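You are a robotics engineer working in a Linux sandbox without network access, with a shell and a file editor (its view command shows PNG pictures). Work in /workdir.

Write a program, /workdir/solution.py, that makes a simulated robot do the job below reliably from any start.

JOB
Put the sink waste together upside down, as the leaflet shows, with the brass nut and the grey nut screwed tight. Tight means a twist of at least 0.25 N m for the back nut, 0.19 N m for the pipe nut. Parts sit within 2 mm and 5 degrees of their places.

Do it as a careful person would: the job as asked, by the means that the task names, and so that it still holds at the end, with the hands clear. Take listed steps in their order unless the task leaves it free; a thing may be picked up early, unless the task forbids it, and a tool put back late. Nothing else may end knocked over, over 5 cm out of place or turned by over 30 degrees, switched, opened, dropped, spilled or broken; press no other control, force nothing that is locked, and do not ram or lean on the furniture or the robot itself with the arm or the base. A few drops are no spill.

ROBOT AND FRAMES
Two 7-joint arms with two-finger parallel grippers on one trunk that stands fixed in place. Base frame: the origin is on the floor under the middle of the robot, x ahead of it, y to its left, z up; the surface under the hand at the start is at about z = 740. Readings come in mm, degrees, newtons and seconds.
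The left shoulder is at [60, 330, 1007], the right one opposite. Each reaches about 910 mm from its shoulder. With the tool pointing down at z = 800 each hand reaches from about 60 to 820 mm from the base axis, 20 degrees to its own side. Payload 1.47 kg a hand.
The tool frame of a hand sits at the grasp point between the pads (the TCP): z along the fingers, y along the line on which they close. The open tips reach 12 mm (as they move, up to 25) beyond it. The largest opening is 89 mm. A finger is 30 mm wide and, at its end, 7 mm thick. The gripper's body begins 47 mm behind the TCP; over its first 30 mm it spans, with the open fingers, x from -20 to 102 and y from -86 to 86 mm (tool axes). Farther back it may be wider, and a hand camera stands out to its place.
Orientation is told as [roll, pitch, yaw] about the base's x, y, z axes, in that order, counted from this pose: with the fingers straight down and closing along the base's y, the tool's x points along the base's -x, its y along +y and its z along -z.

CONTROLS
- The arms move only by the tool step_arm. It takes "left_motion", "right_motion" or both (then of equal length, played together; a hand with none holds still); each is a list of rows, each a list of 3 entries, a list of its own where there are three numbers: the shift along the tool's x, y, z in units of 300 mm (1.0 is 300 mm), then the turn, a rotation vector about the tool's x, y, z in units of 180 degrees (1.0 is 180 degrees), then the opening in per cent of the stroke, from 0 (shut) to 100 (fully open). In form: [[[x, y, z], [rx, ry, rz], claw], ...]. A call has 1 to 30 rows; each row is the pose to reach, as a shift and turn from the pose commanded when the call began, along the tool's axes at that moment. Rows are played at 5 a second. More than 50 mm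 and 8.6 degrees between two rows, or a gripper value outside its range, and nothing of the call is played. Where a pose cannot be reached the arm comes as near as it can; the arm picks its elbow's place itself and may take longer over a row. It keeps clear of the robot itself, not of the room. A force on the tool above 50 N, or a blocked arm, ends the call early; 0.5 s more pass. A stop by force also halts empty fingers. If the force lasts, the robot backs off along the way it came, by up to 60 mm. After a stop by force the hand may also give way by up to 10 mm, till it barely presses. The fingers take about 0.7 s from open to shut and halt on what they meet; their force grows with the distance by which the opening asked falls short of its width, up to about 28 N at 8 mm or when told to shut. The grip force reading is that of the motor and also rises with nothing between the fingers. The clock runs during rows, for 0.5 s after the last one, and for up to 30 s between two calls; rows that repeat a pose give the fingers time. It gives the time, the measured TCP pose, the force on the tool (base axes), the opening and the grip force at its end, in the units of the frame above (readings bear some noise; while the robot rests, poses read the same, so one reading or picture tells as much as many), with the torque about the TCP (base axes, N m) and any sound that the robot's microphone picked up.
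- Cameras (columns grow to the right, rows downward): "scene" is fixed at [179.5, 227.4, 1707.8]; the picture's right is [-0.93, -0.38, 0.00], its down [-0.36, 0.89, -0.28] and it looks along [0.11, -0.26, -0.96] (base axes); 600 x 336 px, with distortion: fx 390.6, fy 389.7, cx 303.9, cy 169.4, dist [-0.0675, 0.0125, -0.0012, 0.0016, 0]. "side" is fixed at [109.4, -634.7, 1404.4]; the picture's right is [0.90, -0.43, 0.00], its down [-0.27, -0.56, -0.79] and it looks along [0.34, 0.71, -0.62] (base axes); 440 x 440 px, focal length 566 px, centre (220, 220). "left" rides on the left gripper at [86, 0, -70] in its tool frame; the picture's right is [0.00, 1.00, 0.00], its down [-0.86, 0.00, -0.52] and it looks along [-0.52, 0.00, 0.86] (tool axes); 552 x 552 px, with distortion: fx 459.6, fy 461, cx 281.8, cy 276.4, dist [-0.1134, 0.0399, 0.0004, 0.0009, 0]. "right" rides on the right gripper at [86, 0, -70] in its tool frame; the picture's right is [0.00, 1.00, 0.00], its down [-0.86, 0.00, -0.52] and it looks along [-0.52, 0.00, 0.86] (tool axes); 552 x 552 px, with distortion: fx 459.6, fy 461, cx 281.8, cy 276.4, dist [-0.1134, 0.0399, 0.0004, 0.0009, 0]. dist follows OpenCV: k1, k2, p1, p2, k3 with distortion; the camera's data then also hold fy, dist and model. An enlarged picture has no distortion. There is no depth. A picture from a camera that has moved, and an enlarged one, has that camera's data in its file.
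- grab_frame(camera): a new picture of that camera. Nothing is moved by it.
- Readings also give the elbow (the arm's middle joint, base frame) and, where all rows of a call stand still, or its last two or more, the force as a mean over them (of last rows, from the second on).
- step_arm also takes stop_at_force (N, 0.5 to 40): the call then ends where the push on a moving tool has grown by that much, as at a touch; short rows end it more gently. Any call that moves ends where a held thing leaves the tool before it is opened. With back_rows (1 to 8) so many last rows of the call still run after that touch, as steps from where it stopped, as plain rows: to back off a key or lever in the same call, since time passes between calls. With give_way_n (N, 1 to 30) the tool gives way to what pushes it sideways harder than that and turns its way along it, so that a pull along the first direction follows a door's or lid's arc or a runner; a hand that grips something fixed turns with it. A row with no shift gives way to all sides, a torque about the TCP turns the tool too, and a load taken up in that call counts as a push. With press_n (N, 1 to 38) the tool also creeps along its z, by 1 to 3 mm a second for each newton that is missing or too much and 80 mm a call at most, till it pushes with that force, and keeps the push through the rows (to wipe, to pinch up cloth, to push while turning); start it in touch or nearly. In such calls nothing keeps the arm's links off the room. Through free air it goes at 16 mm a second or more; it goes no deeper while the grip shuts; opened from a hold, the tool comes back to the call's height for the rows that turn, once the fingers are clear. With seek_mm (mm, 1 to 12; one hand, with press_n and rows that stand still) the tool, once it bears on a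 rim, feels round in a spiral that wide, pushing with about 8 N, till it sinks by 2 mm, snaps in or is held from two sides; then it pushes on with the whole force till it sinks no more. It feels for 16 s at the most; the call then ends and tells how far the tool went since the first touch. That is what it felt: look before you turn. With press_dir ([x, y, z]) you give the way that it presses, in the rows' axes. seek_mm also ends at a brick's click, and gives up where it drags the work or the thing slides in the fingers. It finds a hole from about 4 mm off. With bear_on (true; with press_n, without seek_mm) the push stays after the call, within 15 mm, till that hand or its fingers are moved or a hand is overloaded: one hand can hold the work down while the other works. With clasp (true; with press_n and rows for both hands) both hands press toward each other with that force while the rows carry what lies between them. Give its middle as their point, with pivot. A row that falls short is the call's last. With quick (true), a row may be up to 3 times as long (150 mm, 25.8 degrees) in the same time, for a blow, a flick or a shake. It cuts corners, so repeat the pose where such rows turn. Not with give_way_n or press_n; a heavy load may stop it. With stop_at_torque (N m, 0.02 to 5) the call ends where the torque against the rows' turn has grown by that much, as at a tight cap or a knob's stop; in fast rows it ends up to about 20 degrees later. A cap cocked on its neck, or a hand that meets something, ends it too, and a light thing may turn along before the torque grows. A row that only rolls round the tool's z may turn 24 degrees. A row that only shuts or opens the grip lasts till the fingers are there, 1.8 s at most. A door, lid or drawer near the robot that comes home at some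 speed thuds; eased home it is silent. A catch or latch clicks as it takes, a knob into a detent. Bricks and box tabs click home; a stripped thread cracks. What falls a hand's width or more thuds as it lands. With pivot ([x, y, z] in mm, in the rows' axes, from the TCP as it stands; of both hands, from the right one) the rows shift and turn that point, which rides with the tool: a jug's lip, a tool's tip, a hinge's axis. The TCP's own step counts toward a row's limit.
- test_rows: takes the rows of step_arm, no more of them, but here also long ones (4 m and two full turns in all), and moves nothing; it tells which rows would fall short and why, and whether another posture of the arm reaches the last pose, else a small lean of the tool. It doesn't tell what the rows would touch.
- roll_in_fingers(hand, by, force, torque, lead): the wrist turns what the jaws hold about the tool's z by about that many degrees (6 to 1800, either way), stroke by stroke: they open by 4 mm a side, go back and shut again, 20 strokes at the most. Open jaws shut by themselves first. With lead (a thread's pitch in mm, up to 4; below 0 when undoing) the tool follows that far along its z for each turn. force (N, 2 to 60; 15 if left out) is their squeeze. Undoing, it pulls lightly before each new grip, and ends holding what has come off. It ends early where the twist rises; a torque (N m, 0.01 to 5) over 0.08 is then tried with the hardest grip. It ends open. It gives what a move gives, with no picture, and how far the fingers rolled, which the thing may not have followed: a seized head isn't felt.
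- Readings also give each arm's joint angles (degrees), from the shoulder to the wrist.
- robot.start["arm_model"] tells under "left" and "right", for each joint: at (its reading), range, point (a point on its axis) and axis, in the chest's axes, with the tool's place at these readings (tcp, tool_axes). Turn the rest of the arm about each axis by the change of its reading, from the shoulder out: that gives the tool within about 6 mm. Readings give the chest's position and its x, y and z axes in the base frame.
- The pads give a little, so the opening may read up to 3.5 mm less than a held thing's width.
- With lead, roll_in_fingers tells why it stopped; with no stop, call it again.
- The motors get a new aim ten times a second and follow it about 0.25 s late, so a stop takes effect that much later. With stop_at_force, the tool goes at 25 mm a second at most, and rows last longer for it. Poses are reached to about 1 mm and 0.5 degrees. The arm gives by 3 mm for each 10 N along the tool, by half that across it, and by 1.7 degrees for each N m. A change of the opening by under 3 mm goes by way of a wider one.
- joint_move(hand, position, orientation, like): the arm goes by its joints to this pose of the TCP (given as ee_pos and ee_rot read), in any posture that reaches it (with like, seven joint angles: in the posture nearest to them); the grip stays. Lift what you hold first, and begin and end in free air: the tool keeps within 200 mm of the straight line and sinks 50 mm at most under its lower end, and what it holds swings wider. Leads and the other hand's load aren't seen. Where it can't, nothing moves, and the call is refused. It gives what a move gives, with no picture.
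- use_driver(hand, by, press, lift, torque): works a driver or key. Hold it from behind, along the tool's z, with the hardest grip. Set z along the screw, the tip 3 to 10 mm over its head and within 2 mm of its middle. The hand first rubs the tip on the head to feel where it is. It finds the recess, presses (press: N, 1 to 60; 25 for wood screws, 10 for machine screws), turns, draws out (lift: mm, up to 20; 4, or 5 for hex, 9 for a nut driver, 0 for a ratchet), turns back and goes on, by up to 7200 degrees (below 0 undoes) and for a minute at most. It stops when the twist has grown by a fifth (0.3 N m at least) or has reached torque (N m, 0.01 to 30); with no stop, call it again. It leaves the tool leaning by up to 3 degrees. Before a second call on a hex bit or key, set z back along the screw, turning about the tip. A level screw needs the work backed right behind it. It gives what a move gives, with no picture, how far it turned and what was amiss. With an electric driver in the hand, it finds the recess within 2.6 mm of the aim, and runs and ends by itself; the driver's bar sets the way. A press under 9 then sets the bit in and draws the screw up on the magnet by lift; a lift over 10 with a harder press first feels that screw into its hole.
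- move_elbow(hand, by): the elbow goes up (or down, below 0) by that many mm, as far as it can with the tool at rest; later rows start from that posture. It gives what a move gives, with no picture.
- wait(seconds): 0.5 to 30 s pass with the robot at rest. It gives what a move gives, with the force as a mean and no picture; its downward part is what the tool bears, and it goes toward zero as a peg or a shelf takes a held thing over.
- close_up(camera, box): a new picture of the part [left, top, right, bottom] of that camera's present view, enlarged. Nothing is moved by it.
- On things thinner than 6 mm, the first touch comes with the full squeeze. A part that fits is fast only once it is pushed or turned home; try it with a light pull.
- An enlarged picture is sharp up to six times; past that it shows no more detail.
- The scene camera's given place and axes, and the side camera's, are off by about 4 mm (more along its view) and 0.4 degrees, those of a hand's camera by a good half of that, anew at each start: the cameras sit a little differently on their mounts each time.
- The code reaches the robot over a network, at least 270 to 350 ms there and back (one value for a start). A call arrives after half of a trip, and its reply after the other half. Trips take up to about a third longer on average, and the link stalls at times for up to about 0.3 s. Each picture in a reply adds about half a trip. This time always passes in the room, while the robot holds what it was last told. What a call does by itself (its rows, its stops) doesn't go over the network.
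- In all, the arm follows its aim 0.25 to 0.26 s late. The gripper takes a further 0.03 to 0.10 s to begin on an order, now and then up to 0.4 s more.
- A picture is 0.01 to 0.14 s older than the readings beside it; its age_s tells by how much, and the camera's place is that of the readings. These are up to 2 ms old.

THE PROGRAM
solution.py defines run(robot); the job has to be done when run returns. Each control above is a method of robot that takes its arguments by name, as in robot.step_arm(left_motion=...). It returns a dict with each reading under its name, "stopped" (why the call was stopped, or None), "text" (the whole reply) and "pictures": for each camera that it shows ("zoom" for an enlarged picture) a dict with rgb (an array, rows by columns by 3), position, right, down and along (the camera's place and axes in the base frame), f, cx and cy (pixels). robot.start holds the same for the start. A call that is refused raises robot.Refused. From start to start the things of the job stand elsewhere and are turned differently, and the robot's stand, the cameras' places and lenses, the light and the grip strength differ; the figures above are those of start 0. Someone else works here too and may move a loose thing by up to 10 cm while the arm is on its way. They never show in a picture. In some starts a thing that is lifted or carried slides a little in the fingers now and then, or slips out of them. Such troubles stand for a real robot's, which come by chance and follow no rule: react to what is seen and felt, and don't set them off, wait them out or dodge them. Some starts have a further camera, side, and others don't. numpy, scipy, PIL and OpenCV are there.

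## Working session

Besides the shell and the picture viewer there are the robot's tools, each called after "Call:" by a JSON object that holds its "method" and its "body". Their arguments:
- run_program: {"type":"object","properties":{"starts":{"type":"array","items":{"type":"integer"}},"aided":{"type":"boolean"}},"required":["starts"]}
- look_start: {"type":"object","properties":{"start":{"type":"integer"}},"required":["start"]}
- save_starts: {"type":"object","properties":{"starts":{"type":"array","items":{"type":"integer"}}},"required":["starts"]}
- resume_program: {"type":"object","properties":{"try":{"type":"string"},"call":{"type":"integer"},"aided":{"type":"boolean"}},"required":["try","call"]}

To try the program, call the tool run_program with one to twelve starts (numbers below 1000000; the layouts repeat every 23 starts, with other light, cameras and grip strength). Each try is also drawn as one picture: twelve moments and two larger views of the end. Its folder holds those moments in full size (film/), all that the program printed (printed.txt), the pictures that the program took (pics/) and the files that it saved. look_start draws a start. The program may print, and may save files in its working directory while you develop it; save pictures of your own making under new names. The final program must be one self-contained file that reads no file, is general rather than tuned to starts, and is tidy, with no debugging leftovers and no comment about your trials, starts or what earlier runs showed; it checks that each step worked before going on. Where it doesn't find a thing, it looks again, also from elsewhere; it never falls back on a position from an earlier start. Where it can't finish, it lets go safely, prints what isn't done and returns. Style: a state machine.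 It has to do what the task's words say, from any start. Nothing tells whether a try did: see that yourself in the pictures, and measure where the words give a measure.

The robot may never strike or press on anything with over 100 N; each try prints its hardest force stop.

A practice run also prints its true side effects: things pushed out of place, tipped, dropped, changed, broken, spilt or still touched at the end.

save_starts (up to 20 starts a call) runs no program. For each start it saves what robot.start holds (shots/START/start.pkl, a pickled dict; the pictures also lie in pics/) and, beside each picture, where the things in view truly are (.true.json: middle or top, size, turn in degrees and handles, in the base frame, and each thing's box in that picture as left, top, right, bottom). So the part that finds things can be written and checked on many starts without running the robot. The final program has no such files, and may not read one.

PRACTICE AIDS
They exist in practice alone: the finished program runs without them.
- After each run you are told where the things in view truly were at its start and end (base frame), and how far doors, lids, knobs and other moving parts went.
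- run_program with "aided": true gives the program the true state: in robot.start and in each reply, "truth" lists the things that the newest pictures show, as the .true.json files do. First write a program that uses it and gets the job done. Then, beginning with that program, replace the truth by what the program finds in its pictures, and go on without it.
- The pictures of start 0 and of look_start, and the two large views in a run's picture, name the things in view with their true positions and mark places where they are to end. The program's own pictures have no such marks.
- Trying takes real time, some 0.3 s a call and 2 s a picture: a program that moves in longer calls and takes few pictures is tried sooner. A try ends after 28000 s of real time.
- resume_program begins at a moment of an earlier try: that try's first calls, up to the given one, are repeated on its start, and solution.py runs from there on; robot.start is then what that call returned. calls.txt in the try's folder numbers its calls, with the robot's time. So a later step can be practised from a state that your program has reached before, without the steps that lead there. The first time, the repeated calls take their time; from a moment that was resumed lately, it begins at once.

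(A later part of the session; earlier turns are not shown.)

```bash
cd /workdir && cat src/f_job.py
```

```text
# ---------------------------------------------------------------- the job

CAMERA_DOWN = 31
MOST_SETBACKS = 10
SEARCH_ORDER = (FIBRE, BACK_NUT, SEAL, CONE, RUBBER, TRAP_NUT, PIPE_NUT, PIPE)
CALIBRATION_VIEWS = ((20, 0, 225, 50), (65, 0, 300, -90), (110, 31, 240, 0), (155, -14, 270, 0), (200, 0, 225, -50),
                     (245, 0, 300, 90))
LIGHT_PUSH, MOST_PUSH = 13, 56


class Job:
    """The state machine. A state does its step, checks it and returns the next state, or raises Trouble."""

    def __init__(self, robot):
        self.link = Link(robot)
        self.arms = [Arm(self.link, side) for side in ('left', 'right')]
        self.room = Room()
        self.plan = Planner(self.room)
        self.arm = None             # the arm at work; the other one is at home
        self.part = None            # the part being worked on
        self.grip = None            # the tool's pose in that part's frame, while it is held
        self.tool = None            # where the hand is to go next
        self.sweep = 0              # how far it can turn a nut from there
        self.calibrated, self.surveyed, self.tight = [], False, []
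        self.setbacks = self.repeats = 0

    def run(self):
        state = self.clear_view
        while state:
            try:
                state = state()
            except Trouble as trouble:
                print('Setback:', trouble)
                self.setbacks += 1
                self.repeats, self.plan.doubt = 0, min(self.setbacks - 0.5, 4)
                state = self.recover if self.setbacks <= MOST_SETBACKS else self.give_up

    def advance(self):
        self.setbacks = self.repeats = self.plan.doubt = 0
        for arm in self.arms:
            arm.balks.clear()
        return self.choose

    def again(self, state):
        """Goes back to a state, but not for ever."""
        self.repeats += 1
        if self.repeats > 5:
            raise Trouble(f'the work on the {self.part.name} does not get on')
        return state

    # ---- shared moves

    def travel(self, arm, target, opening=None):
        """Brings the empty hand over everything to the target."""
        room, joints = self.room, arm.chain.posture(target)
        if joints is None:
            raise Trouble(f'the {arm.side} arm does not reach its place')
        if self.arm not in (None, arm):
            self.travel(self.arm, self.arm.home)
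        self.arm, skin = arm, hand_skin(round(arm.gap), opening or round(arm.gap))
        far, near = arm.is_far(joints), np.linalg.norm(flat(target.p - arm.aim.p)) < 30
        start, end = self.plan.route(arm, target, skin, room.ceiling + 55 if far else
                                     room.table + 50 if near else room.ceiling + 15, far)
        way = [start, start] if start.p[2] > arm.aim.p[2] + 1 else []
        if far:
            self.pass_through(way)
            arm.jump(end)
        way = [] if far else way + [end]
        low = np.clip(room.ceiling + 5 - target.to_world(skin)[:, 2].min(), 0, end.p[2] - target.p[2])
        if end.p[2] > target.p[2] + low + 1 or opening not in (None, arm.opening):
            way += [end, target.shifted(UP * low)]
        self.pass_through(way, opening=opening)
        self.pass_through([target] * int(low > 1), stop_at_force=10)
        arm.settle(2.5)

    def carry(self, target):
        """Brings the hand with the part that it holds to the target."""
        arm, part = self.arm, self.part
        if arm.chain.posture(target) is None:
            raise Trouble(f'the {arm.side} arm does not reach its place')
        way = self.plan.low_route(arm, target, np.vstack([hand_skin(part.width), part.points(self.grip.inverse())]))
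        self.pass_through(way)
        self.pass_through([target] * int(way[-1].p[2] > target.p[2]), stop_at_force=10)
        arm.settle(2.5)

    def pass_through(self, way, step=30, **options):
        if way and self.arm.move(*way, step=step, **options):
            raise Trouble(f'the {self.arm.side} hand was stopped on its way')

    def stand_over(self, point, pitch, distance):
        choice = self.plan.vantage([self.arm] if self.grip else self.arms, point, pitch, distance)
        if self.grip:
            self.carry(choice.tool)
        else:
            self.travel(choice.arm, choice.tool, FULL_GAP)

    def lower(self, target, last, force, step):
        """Goes over the target and down to it, feeling its way for the last so many mm.

        Gives how far short of the target a touch has ended that.
        """
        arm = self.arm

        def way(goal):
            aim = goal @ arm.lag
            return [aim.at_height(arm.aim.p[2]), aim]

        self.pass_through(way(target.shifted(UP * last)), step=12)
        stopped = arm.move(*way(target), step=step, stop_at_force=force)
        if not stopped and arm.pose.p[2] - target.p[2] < 2.5:
            return 0
        if not stopped:
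            arm.relax()
        return arm.pose.p[2] - target.p[2]

    def surround(self, part, choice):
        """Brings the open hand round a part of the stack, after a last look at where the stack is."""
        room, anchor, planned = self.room, self.room.anchor, self.room.foot
        self.travel(choice.arm, drawn_back(choice.tool), part.opening)
        sighting = self.see_stacked(anchor)
        if sighting.score < SEEN or np.linalg.norm(anchor.top(sighting.pose) - room.mouth) > 12:
            raise Trouble('the stack is not where it was')
        room.move_stack(sighting.pose.p)
        self.tool = choice.tool.shifted(room.foot - planned)
        if self.lower(self.tool, 35, force=6, step=5) > 2.5:
            raise Trouble(f'the hand met something over the {part.name}')

    def holds(self, part):
        return part.width - (12 if part is SEAL else 4.5) < self.arm.gap < 2 * part.radius + 3

    def let_go(self):
        self.room.note(self.part, self.arm.pose @ self.grip.inverse())
        self.grip = None
        self.arm.open(self.part.opening)

    # ---- shared looks

    def stations(self, middle, first=()):
        """Goes from one place to the next round a point, and gives a picture from above at each."""
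        offsets = np.array([(-70, 170, 0), (70, 170, 0), (70, 0, 0), (-70, 0, 0), (-70, -170, 0), (70, -170, 0)])
        for point in [*first, *(middle + offsets)]:
            self.stand_over(point + self.plan.doubt * flat(self.plan.dice.uniform(-15, 15, 3)), CAMERA_DOWN, 330)
            yield self.arm.look()

    def spot(self, view, part, axes):
        """The best sighting of a loose part in a whole picture, confirmed in an enlarged one."""
        room, others, found = self.room, self.room.others(part), best([])
        possible = partial(room.possible, part)
        for pose in search(view, part, axes, room.table + BOARD_HEIGHT, 3, room.before_leaflet, possible):
            rough = refine(view, part, pose, others, rounds=1)
            whole = rough.score > LIKELY and in_sight(view, part, rough.pose) > 0.85
            if found.score < CLEAR and whole and possible(rough.pose):
                close = self.arm.look(part.points(rough.pose))
                sighting = refine(close, part, rough.pose, others)
                if sighting.score > SEEN and possible(sighting.pose):
                    found = best([found, sighting]) if in_sight(close, part, sighting.pose, others) > 0.6 else found
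        return found

    def spot_anyhow(self, view, part):
        """The same for a part that may have fallen against something, on its side or on its head."""
        rests = [PROPPED, STEEP] + [LYING] * (part not in WASHERS) + [OVERTURNED] * (part not in (*WASHERS, PIPE))
        return best(self.spot(view, part, axes) for axes in rests)

    def see_stacked(self, part, shift=0, view=None):
        """A close look at a part of the stack, with the stack shifted from where it was."""
        pose = self.room.poses[part].shifted(shift)
        heights = np.linspace(part.seat, THREADS[part].start, 4) if part in THREADS and part not in self.tight else []
        poses = [pose] + [Pose.along(self.room.foot + shift + UP * height) for height in heights]
        view, found = view or self.arm.look(part.points(pose), margin=20), best([])
        held = [(self.part, view.hand @ self.grip.inverse())] if self.grip else []
        for aside, freedom in product([0, *ring(7, 6)], (RISING, SLIDING)):
            if found.score < CLEAR:
                others = [*self.room.stacked(part, shift=shift + aside), *held]
                sighting = best_of(view, part, [pose.shifted(aside) for pose in poses], others, freedom)
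                if sighting.pose and min(abs(sighting.pose.p[2] - pose.p[2]) for pose in poses) < 3.5:
                    found = best([found, sighting])
        return found

    def see_landed(self, part):
        """An enlarged look for a part that has been let go over the stack."""
        room, landing = self.room, self.room.landing(part)
        rises = np.arange(0, min(room.mouth[2] - landing.p[2] + 5, 40), 5)
        return best_of(self.arm.look(part.points(landing), margin=25), part,
                       [landing.shifted(UP * rise) for rise in rises], room.stacked())

    def face_stack(self, part):
        tall = PIPE in self.room.stack + [part]
        self.stand_over(part.middle(self.room.landing(part)), 0, 230 if tall else 190)

    # ---- getting to know the table

    def clear_view(self):
        self.travel(self.arms[0], self.arms[0].home)
        self.arm = self.arms[1]
        return self.choose

    def choose(self):
        room = self.room
        loose = [part for part in room.stack if part in THREADS and part not in self.tight]
        lost = [part for part in room.missing[:1 if self.setbacks > 3 else None] if part not in room.poses]
        if WASTE not in room.poses:
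            return self.find_waste
        if len(self.calibrated) < len(self.arms):
            return self.calibrate
        if not room.leaflet:
            return self.find_leaflet
        if not self.surveyed:
            return self.survey
        if not loose + room.missing:
            return self.finish
        self.part = (lost + loose + room.missing)[0]
        return self.find_part if lost else self.reach_nut if loose else self.approach

    def find_waste(self):
        for view in self.stations(TABLE_MIDDLE, [TABLE_MIDDLE]):
            sighting = self.spot(view, WASTE, STANDING)
            if sighting.score > (CLEAR if self.setbacks < 2 else SEEN):
                self.room.note(WASTE, sighting.pose)
                return self.choose
        raise Trouble('the sink waste is not to be seen')

    def calibrate(self):
        """Finds how a hand's camera sits on its mount, from views of the waste from all round."""
        arm = next(arm for arm in self.arms[::-1] if arm not in self.calibrated)
        pose, sightings = self.room.poses[WASTE], []
        for yaw, pitch, distance, aside in CALIBRATION_VIEWS:
            for more_yaw, more_pitch in ((0, 0), (15, 0), (-15, 0), (0, -15), (0, 15)):
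                axes = tool_axes((yaw + more_yaw) * arm.sign + 8 * self.plan.chance(), pitch + more_pitch)
                tool = arm.facing(WASTE.middle(pose), axes, distance, aside)
                if arm.chain.strain(arm.chain.posture(tool)) < 5:
                    self.travel(arm, tool)
                    view = arm.look(WASTE.points(pose))
                    sighting = best_of(view, WASTE, [pose] + search(view, WASTE, STANDING, pose.p[2], 2))
                    if sighting.score > SEEN:
                        sightings.append((view.hand, WASTE.middle(sighting.pose)))
                    break
        mount, middle, miss = solve_mount(sightings) if len(sightings) > 2 else (None, None, np.inf)
        if miss > 0.8:
            del self.room.poses[WASTE]
            raise Trouble(f'the views of the waste from the {arm.side} camera do not agree')
        arm.mount = mount
        self.calibrated.append(arm)
        self.room.note(WASTE, WASTE.centred(middle, UP))
        return self.choose

    def find_leaflet(self):
        """Measures the plane of the leaflet, which stands close behind the parts."""
        foot = self.room.foot
        tools = [Pose(foot + [-10, 0, 212], tool_axes(yaw, -22)) for yaw in (-15, 0, 15)]
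        choices = (self.plan.choice(arm, tool, 0) for arm in self.arms for tool in tools)
        choice, views = feasible(self.plan.nearest(choices), 'look at the leaflet'), []
        for aside in (-55, 55):
            self.travel(choice.arm, choice.tool.shifted([0, aside, 0]))
            views.append(self.arm.look())
        points = triangulate(*views)
        points = points[(points[:, 2] > foot[2] + 22) & (np.linalg.norm(points - foot, axis=1) > 120)]
        plane = plane_through(points, views[0].eye)
        if not plane or plane.z[2] > 0.85:
            raise Trouble('the leaflet is not to be seen')
        self.room.leaflet = plane
        return self.choose

    def survey(self):
        """Finds the board and the parts; those that look less like any other come first."""
        room, views = self.room, []
        for view in self.stations(room.foot):
            views.append(view)
            for part, axes in [(part, PROPPED) for part in SEARCH_ORDER] + [(PIPE, LYING)]:
                sighting = best([]) if part in room.poses else self.spot(view, part, axes)
                if sighting.score > CLEAR:
                    room.note(part, sighting.pose)
        room.board = room.board or board_round(room.foot, views)
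        if not room.board:
            raise Trouble('the board is not to be seen')
        self.surveyed = True
        return self.choose

    def find_part(self):
        """Looks for a part that is not where it was: first near there, then all over the table."""
        part, room = self.part, self.room
        first = [np.r_[room.last_seen[part].p[:2], room.table]] if part in room.last_seen else []
        for view in self.stations(room.foot, first):
            sighting = self.spot_anyhow(view, part)
            if sighting.score > (CLEAR if self.setbacks < 3 else SEEN):
                room.note(part, sighting.pose)
                return self.choose
        room.poses, self.surveyed = dict(room.stacked()), False     # it may have been taken for another part
        raise Trouble(f'the {part.name} is not to be seen')

    def find_stack(self):
        """Looks where the stack stands now, and whether a part that was lost has fallen into its place."""
        room, marker = self.room, self.room.marker
        known = room.poses[marker]

        def possible(pose):
            return np.linalg.norm(pose.p - known.p) < 150 and room.before_leaflet(pose.p, 25)

        for view in self.stations(room.foot, [room.foot]):
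            for pose in [known] + search(view, marker, STANDING, known.p[2], 3, room.before_leaflet, possible):
                shift = flat(pose.p - known.p)
                sighting = self.see_stacked(marker, shift)
                if sighting.score > (SEEN if np.linalg.norm(shift) < 20 else CLEAR - 0.02 * self.setbacks):
                    room.move_stack(sighting.pose.p)
                    if self.grip:
                        return self.align
                    return self.check if self.part in room.stack + room.missing[:1] else self.choose
        raise Trouble('the stack is not to be seen')

    # ---- putting a part on

    def approach(self):
        """Brings the open hand over the part and looks whether it still lies as planned."""
        part, room = self.part, self.room
        planned = room.poses[part]
        choice = self.plan.pick(self.arms, part)
        if choice.cost == np.inf:
            return self.make_room
        rise = part.highest(planned) + 22 - choice.tool.to_world(hand_skin(part.opening))[:, 2].min()
        self.travel(choice.arm, choice.tool.shifted(UP * rise), part.opening)
        sighting = refine(self.arm.look(part.points(planned)), part, planned, room.others(part))
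        if sighting.score < CLEAR:
            sighting = best([sighting, self.spot_anyhow(self.arm.look(), part)])
        if sighting.score < SEEN:
            del room.poses[part]
            return self.again(self.find_part)
        room.note(part, sighting.pose)
        pose = room.poses[part]
        self.tool = Pose(pose.p, swing(planned.z, pose.z) @ planned.R) @ planned.inverse() @ choice.tool
        changed = np.linalg.norm(part.middle(pose) - part.middle(planned)) > 5 or angle_between(pose.z, planned.z) > 6
        if changed or room.crowding(self.tool, part.gaps, [part]) > choice.cost + 3:
            return self.again(self.approach)
        return self.grasp

    def make_room(self):
        """Turns to a loose part that is in the hand's way, so as to set it down elsewhere."""
        part, room = self.part, self.room
        points = part.points(room.poses[part])
        gaps = {other: other.distance(pose, points) for other, pose in room.others(part, *room.stack)}
        if self.repeats > 3 or min(gaps.values(), default=np.inf) > 40:
            del room.poses[part]
            raise Trouble(f'there is no way to take the {part.name}')
        self.part = min(gaps, key=gaps.get)
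        return self.again(self.approach)

    def grasp(self):
        arm, part = self.arm, self.part
        short = self.lower(self.tool, arm.pose.p[2] - self.tool.p[2] - 14, force=6, step=5)
        if short > 2.5:
            raise Trouble(f'the hand met something over the {part.name}')
        arm.follow([arm.aim.shifted(UP * 0.8 * bool(short)), 0])
        if not self.holds(part):
            raise Trouble(f'the fingers did not close on the {part.name}')
        self.grip = self.room.poses.pop(part).inverse() @ arm.pose
        return self.align

    def align(self):
        """Holds the part over the stack and measures the two against each other in one picture."""
        arm, part, room, anchor = self.arm, self.part, self.room, self.room.anchor
        fittings = self.plan.fittings(arm, part, self.grip)
        if not fittings or part is not room.missing[0]:
            return self.set_down
        self.carry(self.plan.hover(self.plan.nearest(fittings), part, self.grip))
        expected = arm.pose @ self.grip.inverse()
        view = arm.look(np.vstack([part.points(expected), anchor.points(room.poses[anchor])]), margin=8)
        held = self.see_held(view, expected)
        self.grip = held.inverse() @ view.hand
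        sighting = self.see_stacked(anchor, view=view)
        if sighting.score < SEEN:
            raise Trouble('the stack is not where it was')
        shift = anchor.top(sighting.pose) - room.mouth
        room.move_stack(room.mouth + shift)
        if max(np.linalg.norm(shift), np.linalg.norm(held.p - expected.p), angle_between(held.z, UP)) > 5:
            return self.again(self.align)
        self.tool = Pose(room.mouth + UP * shift[2], swing(held.z, UP) @ held.R) @ self.grip
        return self.insert

    def see_held(self, view, expected):
        """The pose of the part in the fingers, where it may have slid or swung, or be the wrong way up."""
        part = self.part
        sighting = refine(view, part, expected)
        if sighting.score < CLEAR:
            touch = view.hand.to_world(UP * (tip_reach(part.width) - 5))
            poses = [expected.turned(view.hand.R[:, 1] * angle, touch).shifted(view.hand.R @ [x, 0, z])
                     for angle in (0, -14, 14, -28, 28) for x in (-7, 0, 7) for z in (-6, 0, 6, 12)]
            poses += [part.centred(part.middle(expected), -expected.z)] * (part not in WASHERS)
            sighting = best([sighting, best_of(view, part, poses)])
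        if sighting.score < SEEN:
            raise Trouble(f'the {part.name} is not to be seen in the fingers')
        if part is PIPE:
            unswung = best_of(view, part, [expected], freedom=RISING)
            sighting = unswung if unswung.score > sighting.score - 0.05 else sighting
        return Pose(sighting.pose.p, swing(expected.z, sighting.pose.z) @ expected.R)

    def insert(self):
        """Lowers the part to where it is let go; if it meets a rim, feels round for the way in."""
        arm, part, room = self.arm, self.part, self.room
        least, most = part.drop
        depth = room.mouth[2] - room.landing(part).p[2]
        lift = min(self.plan.lift(part, self.grip), most) if least else -2
        target, allowed = self.tool.shifted(UP * (lift - depth)), 8 if least else most + 0.5 - lift
        force = 7 if least else 12
        short = self.lower(target, depth - lift + 4, force, step=2.5)
        if short > allowed and self.holds(part):
            short = self.lower(arm.pose.shifted(-UP * short), short + 1, force, step=2.5)
        if short > allowed and self.holds(part):
            arm.seek()
        if not self.holds(part):
            raise Trouble(f'the {part.name} has left the fingers')
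        if arm.pose.p[2] - target.p[2] > allowed:
            raise Trouble(f'the {part.name} sticks on its way down')
        room.move_stack(room.foot + arm.pose.p - target.p)
        self.let_go()
        return self.check

    def check(self):
        """Looks whether the part has come down to its place."""
        part, room = self.part, self.room
        self.face_stack(part)
        if part in room.stack:
            return self.check_nut
        sighting, landing = self.see_landed(part), room.landing(part)
        if sighting.score < SEEN:
            if part in room.poses and np.linalg.norm(flat(room.poses[part].p - room.foot)) < 30:
                del room.poses[part]
                raise Trouble(f'the {part.name} is not on the stack')
            return self.choose
        off = part.middle(sighting.pose) - part.middle(landing)
        askew = angle_between(sighting.pose.z, UP) > (2.5 if part is CONE else 6)
        if askew or np.linalg.norm(flat(off)) > 5 or abs(off[2]) > 3:
            room.note(part, sighting.pose)
            return self.again(self.shake_down if part is CONE and np.linalg.norm(off) < 14 else self.approach)
        room.poses[part] = landing
        room.stack.append(part)
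        room.move_stack(part.middle(sighting.pose))
        return self.advance()

    def shake_down(self):
        """Lifts the trap nut a little and lowers it again, which rights a cone seal that is wedged inside."""
        self.surround(TRAP_NUT, feasible(self.plan.pick(self.arms, TRAP_NUT), 'take the trap nut'))
        low = self.arm.aim
        self.arm.follow([0, *(low.shifted(UP * rise) for rise in (2, 4, 6, 6, 4, 2, 0, -1, -1)), TRAP_NUT.opening])
        return self.check

    def set_down(self):
        """Puts the held part on the board, to take it anew. One that was on its head is tipped over by that."""
        choice = self.plan.free_spot(self.arms, self.arm, self.part, self.grip)
        self.carry(choice.tool.shifted(UP * HOVER))
        self.lower(choice.tool.shifted(-UP), 12, force=5, step=3)
        self.let_go()
        del self.room.poses[self.part]
        return self.again(self.choose)

    # ---- screwing a nut on

    def reach_nut(self):
        """Closes the hand on the nut, at the start of a stroke."""
        choice, self.sweep = self.plan.stroke(self.arms, self.part)
        self.surround(self.part, choice)
        self.take_nut([])
        return self.screw

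    def arc(self, pose, first, last, step):
        """The hand's poses on its way clockwise round the stack, from one angle to another."""
        angles = np.linspace(first, last, int(abs(last - first) / step) + 2)[1:]
        return [pose.turned(-UP * angle, self.room.foot) for angle in angles]

    def turned(self):
        """How far the hand has turned clockwise since the start of the stroke."""
        return (azimuth(self.tool.R[:, 1]) - azimuth(self.arm.pose.R[:, 1]) + 30) % 360 - 30

    def take_nut(self, way):
        """At the end of the way, grips the nut with a light push that keeps the waste from turning along."""
        if self.arm.follow([*way, 0, self.arm.pushing(self.tool, LIGHT_PUSH)], quick=True) or not self.holds(self.part):
            raise Trouble(f'the fingers did not close on the {self.part.name}')

    def turn_nut(self, angle, step, push, torque):
        """Turns the hand clockwise while it pushes down; tells whether the twist grew to that torque."""
        poses = [self.arm.pushing(pose, push) for pose in self.arc(self.tool, 0, angle, step)]
        return 'torque' in self.arm.follow(poses, 0, stop_at_torque=torque)

    def swing_back(self):
        """Lets go of the nut, notes how far it has gone down, and takes it anew at the start of the stroke."""
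        arm, nut, room, turned = self.arm, self.part, self.room, self.turned()
        sunk = UP * min(THREADS[nut].lead * turned / 360, room.poses[nut].p[2] - room.foot[2] - nut.seat)
        room.poses[nut], self.tool = room.poses[nut].shifted(-sunk), self.tool.shifted(-sunk)
        end = self.tool.turned(-UP * turned, room.foot).at_height(arm.pose.p[2])
        self.take_nut([end, end, nut.opening, *self.arc(self.tool, turned, 0, 16), self.tool, self.tool])

    def screw(self):
        """Runs the nut down, stroke by stroke, until the wrist has felt its seat twice running."""
        nut, room, stops = self.part, self.room, []
        turns = (room.poses[nut].p[2] - room.foot[2] - nut.seat) / THREADS[nut].lead + 1.5
        while stops[-2:] != [True, True] and stops.count(False) * self.sweep < turns * 360:
            stops.append(self.turn_nut(self.sweep, 8.3, LIGHT_PUSH, 0.1))
            self.swing_back()
        return self.tighten

    def tread(self):
        """Sets the fingertips on top of the pipe nut, beside the pipe: they would slide down its sides."""
        arm, axes, gap = self.arm, self.tool.R, PIPE.width + 5
        top = self.room.foot + UP * (PIPE_NUT.seat + PIPE_NUT.height)
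        top = Pose(top - axes @ [-15, 0, tip_reach(gap)], axes)
        arm.follow([self.tool, self.tool, PIPE_NUT.opening, top.shifted(UP * 9), top.shifted(UP * 9), gap], 2)
        arm.settle(1)
        if not 2 < self.lower(top.shifted(-UP * 5), 10, force=5, step=2) < 9:
            raise Trouble('the fingertips do not land on the pipe nut')
        self.tool = top.at_height(arm.pose.p[2])

    def bear_down(self):
        """Presses the stack on the board, so that the waste does not turn along. Gives the push that this takes."""
        arm, wanted = self.arm, THREADS[self.part].press
        push = 0.85 * wanted
        for _ in range(4):
            self.pass_through([arm.pushing(self.tool, push)], step=8, rest=3)
            sunk, felt = self.tool.p[2] - arm.pose.p[2], arm.read('mean force')[2]
            self.tool, push = self.tool.shifted(-UP * sunk), push - sunk / YIELD_DOWN
            if abs(felt - wanted) < 2 or push > MOST_PUSH - 2:
                break
            push = min(push * wanted / max(felt, 0.7 * wanted), MOST_PUSH)
        return push

    def twist(self, angle, factor):
        """Turns the pressed nut slowly, and tells whether it stood so many times its twist."""
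        torque = factor * THREADS[self.part].twist
        stood = self.turn_nut(angle, 3, self.bear_down(), torque) or self.arm.read('wrist_torque')[2] > torque + 0.05
        self.tool = self.tool.turned(-UP * self.turned(), self.room.foot)
        self.arm.move(self.tool, step=10)
        return stood

    def tighten(self):
        """Turns the nut hard, and then tries whether it stands its twist."""
        if self.part is PIPE_NUT:
            self.tread()
        self.twist(min(self.sweep - 15, 30), 2)
        if self.twist(15, 1.25):
            self.tight.append(self.part)
        self.arm.move(self.tool, self.tool.shifted(UP * 3), opening=self.part.opening)
        return self.check

    def check_nut(self):
        """Looks how far down its thread the nut is."""
        nut, room, tight = self.part, self.room, self.part in self.tight
        self.tight = [other for other in self.tight if other is not nut]
        sighting = self.see_stacked(nut)
        if sighting.score < SEEN:
            raise Trouble(f'the {nut.name} is not to be seen on the stack')
        room.move_stack(sighting.pose.p)
        height = np.clip(sighting.pose.p[2] - room.foot[2], nut.seat, THREADS[nut].start)
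        if tight and height < nut.seat + 4:
            room.poses[nut] = Pose.along(room.foot + UP * nut.seat)
            self.tight.append(nut)
            return self.advance()
        room.poses[nut] = Pose.along(room.foot + UP * height)
        return self.again(self.reach_nut)

    # ---- the end, and troubles

    def finish(self):
        self.travel(self.arm, self.arm.home)
        print('The sink waste is put together, and both nuts are tight.')

    def recover(self):
        """Sees what the hand still holds, and goes on from what is then the case."""
        arm = self.arm
        if self.grip and not self.holds(self.part):
            self.room.last_seen[self.part], self.grip = arm.pose @ self.grip.inverse(), None
        if self.grip and self.setbacks % 3 == 0:
            return self.set_down
        if arm.opening == 0 and not self.grip:
            arm.open(self.part.opening)
        return self.find_stack if self.room.board and self.room.missing else self.choose

    def give_up(self):
        """Sets down what the hand holds, takes the hand away and tells what is left to do."""
        try:
            self.repeats = 0
            if self.recover() and self.grip:
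                self.set_down()
            self.travel(self.arm, self.arm.home)
        except Trouble as trouble:
            print('Setback:', trouble)
        undone = [f'the {part.name} is not on' for part in self.room.missing]
        undone += [f'the {nut.name} is not tight' for nut in THREADS if nut not in self.tight]
        print('Not done:', '; '.join(undone or ['the hand is not parked']))


def run(robot):
    Job(robot).run()
```

```bash
cd /workdir && cat src/a_geom.py src/b_model.py
```

```text
"""Puts the sink waste together upside down, in the order of the leaflet.

Lengths are in mm, angles in degrees, forces in N and torques in N m.
"""
import copy
import math
from collections import namedtuple
from functools import lru_cache, partial
from itertools import product

import cv2
import numpy as np
from scipy.ndimage import maximum_filter1d
from scipy.spatial.transform import Rotation

# ---------------------------------------------------------------- geometry

UP = np.array([0.0, 0.0, 1.0])
FINGERS_DOWN = np.diag([-1.0, 1.0, -1.0])


def unit(v):
    return v / np.maximum(np.linalg.norm(v, axis=-1, keepdims=True), 1e-9)


def turn(vector):
    """Matrix of a rotation vector in degrees."""
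    return cv2.Rodrigues(np.radians(vector, dtype=float))[0]


def cross(a, b):
    return np.array([a[1] * b[2] - a[2] * b[1], a[2] * b[0] - a[0] * b[2], a[0] * b[1] - a[1] * b[0]])


def rotvec(matrix):
    return Rotation.from_matrix(matrix).as_rotvec(degrees=True)


def angle_between(a, b):
    return math.degrees(math.atan2(math.hypot(*cross(a, b)), a @ b))


def swing(a, b):
    """The shortest rotation that takes direction a to direction b."""
    normal = cross(a, b) + 1e-9 * cross(a, [0.6, 0.8, 0])
    return turn(normal * angle_between(a, b) / max(math.hypot(*normal), 1e-15))


def heading(degrees):
    return np.array([np.cos(np.radians(degrees)), np.sin(np.radians(degrees)), 0 * degrees]).T


def ring(radius, count=24):
    return heading(np.arange(count) * 360 / count) * radius


def azimuth(v):
    return np.degrees(np.arctan2(v[1], v[0]))


def wrap(degrees):
    return (degrees + 180) % 360 - 180


def flat(v):
    return np.array([v[0], v[1], 0.0])


def spread(items, count):
    """So many of the items, from all along the array."""
    return items[np.arange(count) * len(items) // count]


def tool_axes(yaw, pitch=0.0):
    """Fingers down, turned by yaw; a pitch above 0 brings the camera on top."""
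    return turn(UP * yaw) @ turn([0, pitch, 0]) @ FINGERS_DOWN


class Pose(namedtuple('Pose', 'p R')):
    """A place and axes. For a round part, p is the middle of its foot and z its axis."""

    @staticmethod
    def along(foot, axis=UP):
        return Pose(np.array(foot, float), swing(UP, axis))

    @property
    def z(self):
        return self.R[:, 2]

    def __matmul__(self, other):
        return Pose(self.p + self.R @ other.p, self.R @ other.R)

    def inverse(self):
        return Pose(-self.R.T @ self.p, self.R.T)

    def to_world(self, points):
        return points @ self.R.T + self.p

    def to_local(self, points):
        return (points - self.p) @ self.R

    def shifted(self, by):
        return Pose(self.p + by, self.R)

    def at_height(self, z):
        return Pose(np.r_[self.p[:2], z], self.R)

    def turned(self, vector, about):
        R = turn(vector)
        return Pose(about + R @ (self.p - about), R @ self.R)

    def towards(self, other, shift, angle):
        """The straight way to the other pose, in steps no longer than these."""
        way, spin = other.p - self.p, rotvec(other.R @ self.R.T)
        count = int(max(np.linalg.norm(way) / shift, np.linalg.norm(spin) / angle)) + 1
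        return [Pose(self.p + way * k, turn(spin * k) @ self.R) for k in np.arange(1, count + 1) / count]


IDENTITY = Pose(np.zeros(3), np.eye(3))


# ---------------------------------------------------------------- the parts

class Part:
    """A round part, given by its section: (radius, height) corners, anticlockwise.

    colour is the middle and the spread of (log red/green, log blue/green, log brightness).
    width is what the pads take, and grips are heights of the fingertips above the foot, the best first.
    seat is the height of its foot above that of the waste in the finished stack, and drop how far
    above its place it is let go, at least and at most. faint are the corners that show as no edge.
    """

    def __init__(self, name, section, colour, width, grips, seat, drop=(0, 2), faint=()):
        self.name, self.width, self.grips, self.seat, self.drop = name, width, grips, seat, drop
        self.opening = width + 16
        self.gaps = width, self.opening
        self.section = np.array(section, float)
        self.colour = np.array(colour, float)
        self.radius, self.height = self.section.max(0)
        self.shoulders = np.array([c for c in self.section if (self.section >= c).all(1).sum() == 1])
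        self.rims = np.delete(self.section, list(faint), 0)
        self.faces = [(a, b) for a, b in zip(self.section, np.roll(self.section, -1, 0))
                      if np.linalg.norm(b - a) > 1.75]
        mask = np.zeros((int(self.height * 10) + 21, int(self.radius * 10) + 21), np.uint8)
        cv2.fillPoly(mask, [np.round(self.section * 10 + [0, 10]).astype(np.int32)], 1)
        self.solid = cv2.erode(mask, np.ones((5, 5), np.uint8)) > 0
        self.skin, self.normals = self.surface()
        self.sketches = {}

    def middle(self, pose):
        return pose.p + pose.z * self.height / 2

    def top(self, pose):
        return pose.p + pose.z * self.height

    def centred(self, middle, axis):
        return Pose.along(middle - axis * self.height / 2, axis)

    def lowest(self, pose):
        """The height of the part's lowest point."""
        r, z = self.section.T
        return pose.p[2] + (z * pose.z[2] - r * np.hypot(*pose.z[:2])).min()

    def highest(self, pose):
        r, z = self.section.T
        return pose.p[2] + (z * pose.z[2] + r * np.hypot(*pose.z[:2])).max()

    def points(self, pose):
        return pose.to_world(self.skin)

    def distance(self, pose, points):
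        """How near the points come to the part, taken as solid."""
        x, y, z = pose.to_local(points).T
        r, top = self.shoulders.T[:, :, None]
        return np.maximum(np.maximum(np.hypot(x, y) - r, z - top), -z).min()

    def grip(self, height, yaw, pitch):
        """The tool's pose, in the part's frame, when it holds the part."""
        axes, depth = tool_axes(yaw, pitch), 10 * abs(np.sin(np.radians(pitch)))
        touch = UP * (height + depth * np.cos(np.radians(pitch)))
        return Pose(touch - axes[:, 2] * (tip_reach(self.width) - depth), axes)

    def hides(self, points, eye):
        """Which points the part hides from the eye (all in the part's own frame)."""
        bound = np.hypot(self.radius, self.height / 2)
        ray, to_middle = unit(eye - points), UP * self.height / 2 - points
        ahead = (to_middle * ray).sum(1)
        near = ((to_middle ** 2).sum(1) - ahead ** 2 < bound ** 2) & (ahead > -bound)
        start = points[near] + ray[near] * np.maximum(ahead[near] - bound, 0)[:, None]
        reach = np.r_[np.arange(0.4, 4, 0.4), np.arange(4, 2 * bound, 1.2)].astype(np.float32)
        x, y, z = np.float32(start.T[:, :, None]) + np.float32(ray[near].T[:, :, None]) * reach
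        i = np.clip(z * 10 + 10.5, 0, self.solid.shape[0] - 1).astype(int)
        j = np.minimum(np.sqrt(x * x + y * y) * 10 + 0.5, self.solid.shape[1] - 1).astype(int)
        near[near] = self.solid[i, j].any(1)
        return near

    def edges(self, eye):
        """Points and tangents of the rims and outlines that an eye in the xz plane sees."""
        points, tangents = [], []
        for r, z in self.rims:
            t = np.linspace(0, 2 * np.pi, int(np.pi * r), endpoint=False) + z
            points.append(np.c_[r * np.cos(t), r * np.sin(t), z + 0 * t])
            tangents.append(np.c_[-np.sin(t), np.cos(t), 0 * t])
        for a, b in self.faces:
            dr, dz = unit(b - a)
            cosine = (dz * a[0] + dr * (eye[2] - a[1])) / (dz * eye[0] + 1e-6)
            if dz > 0.8 and abs(cosine) < 0.9:
                r, z = np.linspace(a, b, int(b[1] - a[1]) + 3)[1:-1].T
                for t in np.arccos(cosine) * np.array([-1, 1]):
                    points.append(np.c_[r * np.cos(t), r * np.sin(t), z])
                    tangents.append(np.tile([dr * np.cos(t), dr * np.sin(t), dz], (len(r), 1)))
        points, tangents = np.vstack(points), np.vstack(tangents)
        seen = ~self.hides(points, eye)
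        return points[seen], tangents[seen]

    def surface(self):
        """Points spread over the part's faces, with their normals."""
        points, normals = [], []
        for a, b in self.faces:
            dr, dz = unit(b - a)
            count = int(np.linalg.norm(b - a) / 4) + 1
            for r, z in a + (b - a) * (np.arange(count)[:, None] + 0.5) / count:
                t = np.linspace(0, 2 * np.pi, int(np.pi * r / 2), endpoint=False) + z
                points.append(np.c_[r * np.cos(t), r * np.sin(t), z + 0 * t])
                normals.append(np.c_[dz * np.cos(t), dz * np.sin(t), 0 * t - dr])
        return np.vstack(points), np.vstack(normals)

    def sketch(self, pose, eye):
        """Edge points, their tangents and points on the faces, as the eye sees the part."""
        towards = eye - self.middle(pose)
        slant = 2 * round(angle_between(pose.z, towards) / 2)
        distance = 1.2 ** round(math.log(math.hypot(*towards), 1.2))
        if (slant, distance) not in self.sketches:
            eye = turn([0, slant, 0]) @ UP * distance + UP * self.height / 2
            faces = self.skin[(unit(eye - self.skin) * self.normals).sum(1) > 0.3]
            self.sketches[slant, distance] = *self.edges(eye), spread(faces[~self.hides(faces, eye)], 120)
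        side = cross(pose.z, towards + 1e-3 * pose.R[:, 0])
        axes = np.array([cross(side, pose.z), side, pose.z * math.hypot(*side)]) / math.hypot(*side)
        points, tangents, faces = self.sketches[slant, distance]
        return pose.p + points @ axes, tangents @ axes, pose.p + faces @ axes


def washer(thickness):
    return [(26.4, 0), (33.5, 0), (34, .5), (34, thickness - .5), (33.5, thickness), (26.4, thickness),
            (25.6, thickness - .8), (25.6, .8)]


CHROME = (-0.02, 0.09, 4.8), (0.15, 0.13, 0.8)
BLACK = (-0.04, 0.12, 4.05), (0.1, 0.1, 0.5)
RED = (0.69, -0.13, 5.1), (0.15, 0.15, 0.5)
BRASS = (0.22, -0.8, 4.7), (0.15, 0.3, 0.8)
BLUE = (-0.6, 0.6, 5.0), (0.2, 0.15, 0.7)
WHITE = (-0.04, 0.07, 5.15), (0.12, 0.12, 0.6)
GREY = (-0.08, 0.15, 4.75), (0.13, 0.12, 0.55)
GREEN = (-0.75, -0.29, 4.6), (0.25, 0.16, 0.7)

WASTE = Part('sink waste', [
    (20, 0), (36.5, 0), (37, .5), (37, 2.5), (36.5, 3), (24.5, 3), (24.5, 12), (25, 12), (25, 25.2), (24.2, 26),
    (20.3, 26), (20.3, 34), (21, 34), (21, 45.2), (20.15, 46), (17.15, 46), (16.25, 45.1), (16.25, 26), (20, 26)],
    CHROME, width=50, grips=(12,), seat=0, faint=(0, 1, 6, 7, 11, 12, 18))
RUBBER = Part('rubber washer', washer(5), BLACK, width=68, grips=(-2, 0, 1.3), seat=3, drop=(3, 10))
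FIBRE = Part('fibre washer', washer(4), RED, width=68, grips=(-2, 0, 1.3), seat=8, drop=(3, 10))
BACK_NUT = Part('back nut', [
    (26.4, 0), (33.5, 0), (34, .5), (34, 2), (33.5, 2.5), (30.5, 2.5), (30.5, 14.5), (30.2, 15), (26.4, 15),
    (25.4, 14), (25.4, 1)], BRASS, width=62, grips=(5.5, 9.5), seat=12, faint=(5, 6))
SEAL = Part('collar seal', [
    (12.9, 0), (15.3, 0), (15.9, .6), (15.9, 7), (19.8, 7), (20.3, 7.5), (20.3, 14.5), (19.8, 15), (13.7, 15),
    (12.9, 14.2)], BLUE, width=40.6, grips=(8.5, 10), seat=39, drop=(0, 4))
PIPE = Part('tail pipe', [
    (10.2, 0), (11.9, 0), (12.5, .6), (12.5, 7), (20, 7), (20.3, 7.4), (20.3, 9.6), (20, 10), (16, 10), (16, 94.5),
    (15.5, 95), (13.7, 95), (13, 94.2), (13, 10), (9.5, 10), (9.5, .7)],
    WHITE, width=32, grips=(62, 48, 75, 35), seat=47.5, faint=(13, 14))
PIPE_NUT = Part('pipe nut', [
    (22.3, 0), (26.2, 0), (26.5, .5), (26.5, 25.5), (26.2, 26), (17.2, 26), (16.4, 25.2), (16.4, 23), (21.5, 23),
    (21.5, .8)], GREY, width=53, grips=(12, 17), seat=35.2, drop=(3, 32), faint=(1, 3))
TRAP_NUT = Part('trap nut', [
    (17.2, 0), (26.2, 0), (26.5, .5), (26.5, 19.5), (26.2, 20), (22.4, 20), (21.55, 19.2), (21.55, 3), (17.2, 3),
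    (16.4, 2.2), (16.4, .8)], WHITE, width=53, grips=(10, 13), seat=61.2, drop=(3, 25), faint=(1, 3))
CONE = Part('cone seal', [(17, 0), (20.3, 0), (20.9, .6), (20.9, 8), (19.05, 14), (16.25, 14), (16.25, .8)],
            GREEN, width=41.8, grips=(2.5, 4), seat=64.6, drop=(3, 25), faint=(1, 3))
PARTS = [WASTE, RUBBER, FIBRE, BACK_NUT, SEAL, PIPE, PIPE_NUT, TRAP_NUT, CONE]
WASHERS = RUBBER, FIBRE

# start is the height at which a nut meets its thread, twist what counts as tight. The hand takes it
# at the height grip, with a pitch that keeps the palm off the pipe, and presses it down while it
# tightens, so that the loose waste does not turn along.
Thread = namedtuple('Thread', 'start lead twist grip pitch press')
THREADS = {BACK_NUT: Thread(21, 2.4, 0.25, 5.5, 0, 37), PIPE_NUT: Thread(44, 2.3, 0.19, 12, 43, 35)}

# ---------------------------------------------------------------- the hand

FULL_GAP = 89.0
CAMERA = Pose(np.array([86.0, 0, -70]), np.array([[0, -0.855, -0.518], [1, 0, 0], [0, -0.518, 0.855]]))


def tip_reach(gap):
    """How far the fingertips reach beyond the TCP."""
    return np.sqrt(55 ** 2 - (gap / 2 - 8) ** 2) - 30


def finger_boxes(gap):
    """Lower and upper corners, in the tool's frame, of boxes round the two fingers."""
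    tip, boxes = tip_reach(gap), []
    for front, back, inner, outer in ((0, 5, 0, 9), (5, 40, 0, 14), (40, 52, 0, 26), (52, 85, 0, 42)):
        for y in (gap / 2 + np.array([inner, outer]), -gap / 2 - np.array([outer, inner])):
            boxes.append([(-15.5, y[0], tip - back), (15.5, y[1], tip - front)])
    return np.array(boxes)


def box_skin(low, high, spacing):
    """Points on the faces of a box."""
    grid = np.stack(np.meshgrid(*(np.linspace(a, b, int((b - a) / spacing) + 2) for a, b in zip(low, high))), -1)
    return grid[((grid == low) | (grid == high)).any(-1)]


HAND_BODY = np.vstack([
    box_skin((-22, -50, -60), (22, 50, -48), 12), box_skin((-26, -50, -90), (26, 50, -60), 18),
    box_skin((-52, -16, -120), (-25, 16, -84), 18), box_skin((25, -10, -135), (80, 10, -92), 20),
    box_skin((79, -14, -98), (107, 14, -68), 15),
    *(ring(40 if z < 160 else 52, 12) - UP * z for z in range(100, 301, 25))])


@lru_cache(maxsize=None)
def hand_skin(*gaps):
    """Points on the wrist and the hand, with the fingers at each of the gaps, in the tool's frame."""
    return np.vstack([HAND_BODY] + [box_skin(low, high, 11) for gap in gaps for low, high in finger_boxes(gap)])
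```

```bash
cd /workdir && cat src/d_arm.py
```

```text
# ---------------------------------------------------------------- the arms

MOST_ROWS = 30

# How a hand gives to each newton from below: up and outward in mm, and by tilting in degrees.
YIELD_DOWN, YIELD_INWARD, YIELD_TILT = 0.6, 0.28, 0.05


class Trouble(Exception):
    """A step did not work."""


class Chain:
    """The joints of an arm: tells which poses it reaches, and in what posture."""

    def __init__(self, model, chest):
        self.at, self.limits = np.array(model['at']), np.array(model['range'])
        self.points = chest.to_world(np.array(model['point']))
        self.axes = unit(np.array(model['axis']) @ chest.R.T)
        self.tool = chest @ Pose(np.array(model['tcp']), np.array(model['tool_axes']).T)
        self.shoulder = self.points[0]

    def forward(self, joints):
        """The tool's pose, and a point on each joint's axis and its direction."""
        moved, points, axes = IDENTITY, [], []
        for point, axis, angle in zip(self.points, self.axes, joints - self.at):
            points.append(moved.to_world(point))
            axes.append(moved.R @ axis)
            moved = moved @ IDENTITY.turned(axis * angle, point)
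        return moved @ self.tool, np.array(points), np.array(axes)

    def spare(self, joints):
        """How far the joints are from their ends, from a straight elbow or wrist, and from the other arm's foot."""
        apart = np.hypot(*(self.forward(joints)[1] - self.shoulder * [1, -1, 1]).T[:2]).min() / 2 - 83
        return np.r_[joints - self.limits[:, 0], self.limits[:, 1] - joints, joints[3] - 30, joints[5], apart]

    def posture(self, pose):
        """Joint angles for the pose with the elbow upright, or None if the arm would be near an end."""
        facing = azimuth(pose.p - 250 * pose.z - self.shoulder)
        joints = np.array([facing * self.axes[0][2], 0, 0, 100, 0, 95, 0])
        tool, _, axes = self.forward(joints)
        joints[6] = rotvec(swing(pose.z, tool.z) @ pose.R @ tool.R.T) @ axes[6]
        for _ in range(15):
            tool, points, axes = self.forward(joints)
            miss = np.r_[pose.p - tool.p, 200 * np.radians(rotvec(pose.R @ tool.R.T))]
            if np.abs(miss).max() < 1:
                return wrap(joints) if self.spare(wrap(joints)).min() > 15 else None
            jacobian = np.c_[np.cross(axes, tool.p - points), 200 * axes].T * [1, 1, 0, 1, 1, 1, 1]
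            step = np.degrees(jacobian.T @ np.linalg.solve(jacobian @ jacobian.T + 50 * np.eye(6), miss))
            joints = joints + step * min(1, 30 / np.abs(step).max())
        return None

    def strain(self, joints):
        """A cost for a posture: it grows near the ends of the arm's reach."""
        return np.inf if joints is None else (np.maximum(40 - self.spare(joints), 0) ** 2).sum() / 200


def effort(joints, other):
    """A cost for going from one posture to another."""
    return np.abs(joints - other).max() / 150


class Link:
    """The robot and the newest readings that it gave."""

    def __init__(self, robot):
        self.robot, self.readings = robot, robot.start

    def call(self, control, **arguments):
        """Runs a control and tells why it was stopped, if it was."""
        try:
            self.readings = getattr(self.robot, control)(**arguments)
        except self.robot.Refused as refusal:
            raise Trouble(f'{control} was refused: {refusal}') from None
        return self.readings['stopped'] or ''


class Arm:
    """One arm with its hand and its camera."""

    def __init__(self, link, side):
        start = link.robot.start
        self.link, self.side, self.sign = link, side, 1 if side == 'left' else -1
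        chest = Pose(np.array(start['chest position']), np.array(start['chest axes']).T)
        self.chain = Chain(start['arm_model'][side], chest)
        self.aim, self.opening, self.mount, self.balks = self.pose, FULL_GAP, IDENTITY, []
        self.home = Pose(np.array([300, 520 * self.sign, 1080.0]), tool_axes(180))
        self.lens = View(start['pictures'][side], self.pose, self.gap, IDENTITY)

    def read(self, name):
        return np.array(self.link.readings[f'{self.side}_{name}'], float)

    @property
    def pose(self):
        axes = Rotation.from_euler('xyz', self.read('ee_rot'), degrees=True).as_matrix() @ FINGERS_DOWN
        return Pose(self.read('ee_pos'), axes)

    @property
    def gap(self):
        return float(self.read('finger_gap'))

    @property
    def joints(self):
        return self.read('joint angles')

    @property
    def lag(self):
        """In free air: what to add to a pose, in its own frame, so that the hand really takes it."""
        return self.pose.inverse() @ self.aim

    def effort(self, joints):
        """A cost for taking that posture; it is higher if the other arm has to make room first."""
        return effort(joints, self.joints) + 2 * (np.linalg.norm(self.aim.p - self.home.p) < 10)

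    def balks_near(self, tool):
        """How many poses like this one the arm has lately failed to get to."""
        return sum(np.linalg.norm(flat(tool.p - p)) < 200 and np.trace(tool.R.T @ R) > 2.8 for p, R in self.balks)

    def is_far(self, joints):
        """Whether a straight way would not lead to that posture, or a joint has far to go."""
        halfway = self.chain.forward((joints + self.joints) / 2)[0]
        change = np.abs(joints - self.joints) / ([1] * 6 + [2])
        return change.max() > 42 or np.linalg.norm(rotvec(halfway.R @ self.aim.R.T)) > 80 or self.balks_near(self.aim)

    def follow(self, steps, rest=1, **limits):
        """Plays a row for each step: a pose for the hand or an opening for the fingers. Tells why it was stopped."""
        rows = [(self.aim, self.opening)]
        for step in steps + steps[-1:] * rest:
            rows.append((step, rows[-1][1]) if isinstance(step, Pose) else (rows[-1][0], step))
        for first in range(1, len(rows), MOST_ROWS):
            batch = rows[first:first + MOST_ROWS]
            moves = [(self.aim.inverse() @ pose, min(opening / FULL_GAP, 1)) for pose, opening in batch]
            motion = [[list(move.p / 300), list(rotvec(move.R) / 180), 100 * share] for move, share in moves]
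            stopped = self.link.call('step_arm', **{self.side + '_motion': motion}, **limits)
            self.aim, self.opening = batch[-1]
            if stopped:
                self.aim = self.pose
                return stopped
        return ''

    def move(self, *targets, step=40, opening=None, **options):
        """Goes through the targets on straight lines; a new opening is taken at the first of them."""
        legs = [start.towards(end, step, 8) for start, end in zip((self.aim, *targets), targets)]
        legs[0] += [opening] * (opening not in (None, self.opening))
        return self.follow(sum(legs, []), **options)

    def pushing(self, pose, newtons):
        """What to ask for so that the hand, held fast in a pose, pushes straight down: the arm yields aslant."""
        inward = unit(flat(self.chain.shoulder - pose.p))
        tilted = pose.turned(cross(inward, UP) * YIELD_TILT * newtons, pose.p)
        return tilted.shifted((YIELD_INWARD * inward - YIELD_DOWN * UP) * newtons)

    def relax(self):
        """Takes off the force with which the hand pushes on something."""
        self.move(self.pose, step=10)

    def seek(self):
        """Feels round for the way down past a rim."""
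        self.follow([self.aim], 0, press_n=10, press_dir=list(-self.aim.R[2]), seek_mm=3)
        self.aim = self.pose.shifted(-UP * 0.5 * self.read('contact_force')[2])
        self.relax()

    def settle(self, within=0.5):
        """In free air, takes out what is left between the pose that was asked for and the measured one."""
        target = self.aim
        for _ in range(3):
            miss, askew = self.pose.p - target.p, np.linalg.norm(rotvec(self.pose.R @ target.R.T)) > 0.6
            if np.linalg.norm(miss) < within and not askew:
                return
            self.aim = Pose(self.pose.p - 0.4 * np.clip(miss, -1, 1), self.pose.R if askew else target.R)
            self.move(target, step=20, rest=2)
        if np.linalg.norm(self.pose.p - target.p) > 4:
            self.aim = self.pose
            self.balks.append(target)
            raise Trouble(f'the {self.side} arm does not get to its place')

    def jump(self, target):
        """Goes by the joints, which also sets the elbow upright again. The target is a balk until it is reached."""
        angles = Rotation.from_matrix(target.R @ FINGERS_DOWN).as_euler('xyz', degrees=True)
        self.balks.append(target)
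        if self.link.call('joint_move', hand=self.side, position=list(target.p), orientation=list(angles),
                          like=list(self.chain.posture(target))):
            self.aim = self.pose
            raise Trouble(f'the {self.side} arm was stopped on its way')
        self.aim = self.balks.pop()

    def open(self, opening):
        self.follow([opening], 2)

    def facing(self, point, axes, distance, aside=0):
        """The tool's pose, with these axes, from which the camera looks at a point."""
        return Pose(point - axes @ CAMERA.to_world(np.array([aside, 0, distance])), axes)

    def look(self, points=None, margin=12):
        """A picture: of the whole view, or enlarged round the points."""
        if points is None:
            picture = self.link.robot.grab_frame(camera=self.side)['pictures'][self.side]
        else:
            lens = self.lens.moved(self.pose, self.gap)
            size, pixels = np.array(lens.rgb.shape[1::-1]) - 1, lens.project(points)
            half = min(np.ptp(pixels, axis=0).max() / 2 + margin * lens.scale(points[0]), size.min() / 2)
            middle = np.clip((pixels.min(0) + pixels.max(0)) / 2, half, size - half)
            box = [int(edge) for edge in np.r_[middle - half, middle + half]]
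            picture = self.link.robot.close_up(camera=self.side, box=box)['pictures']['zoom']
        return View(picture, self.pose, self.gap, self.mount)
```

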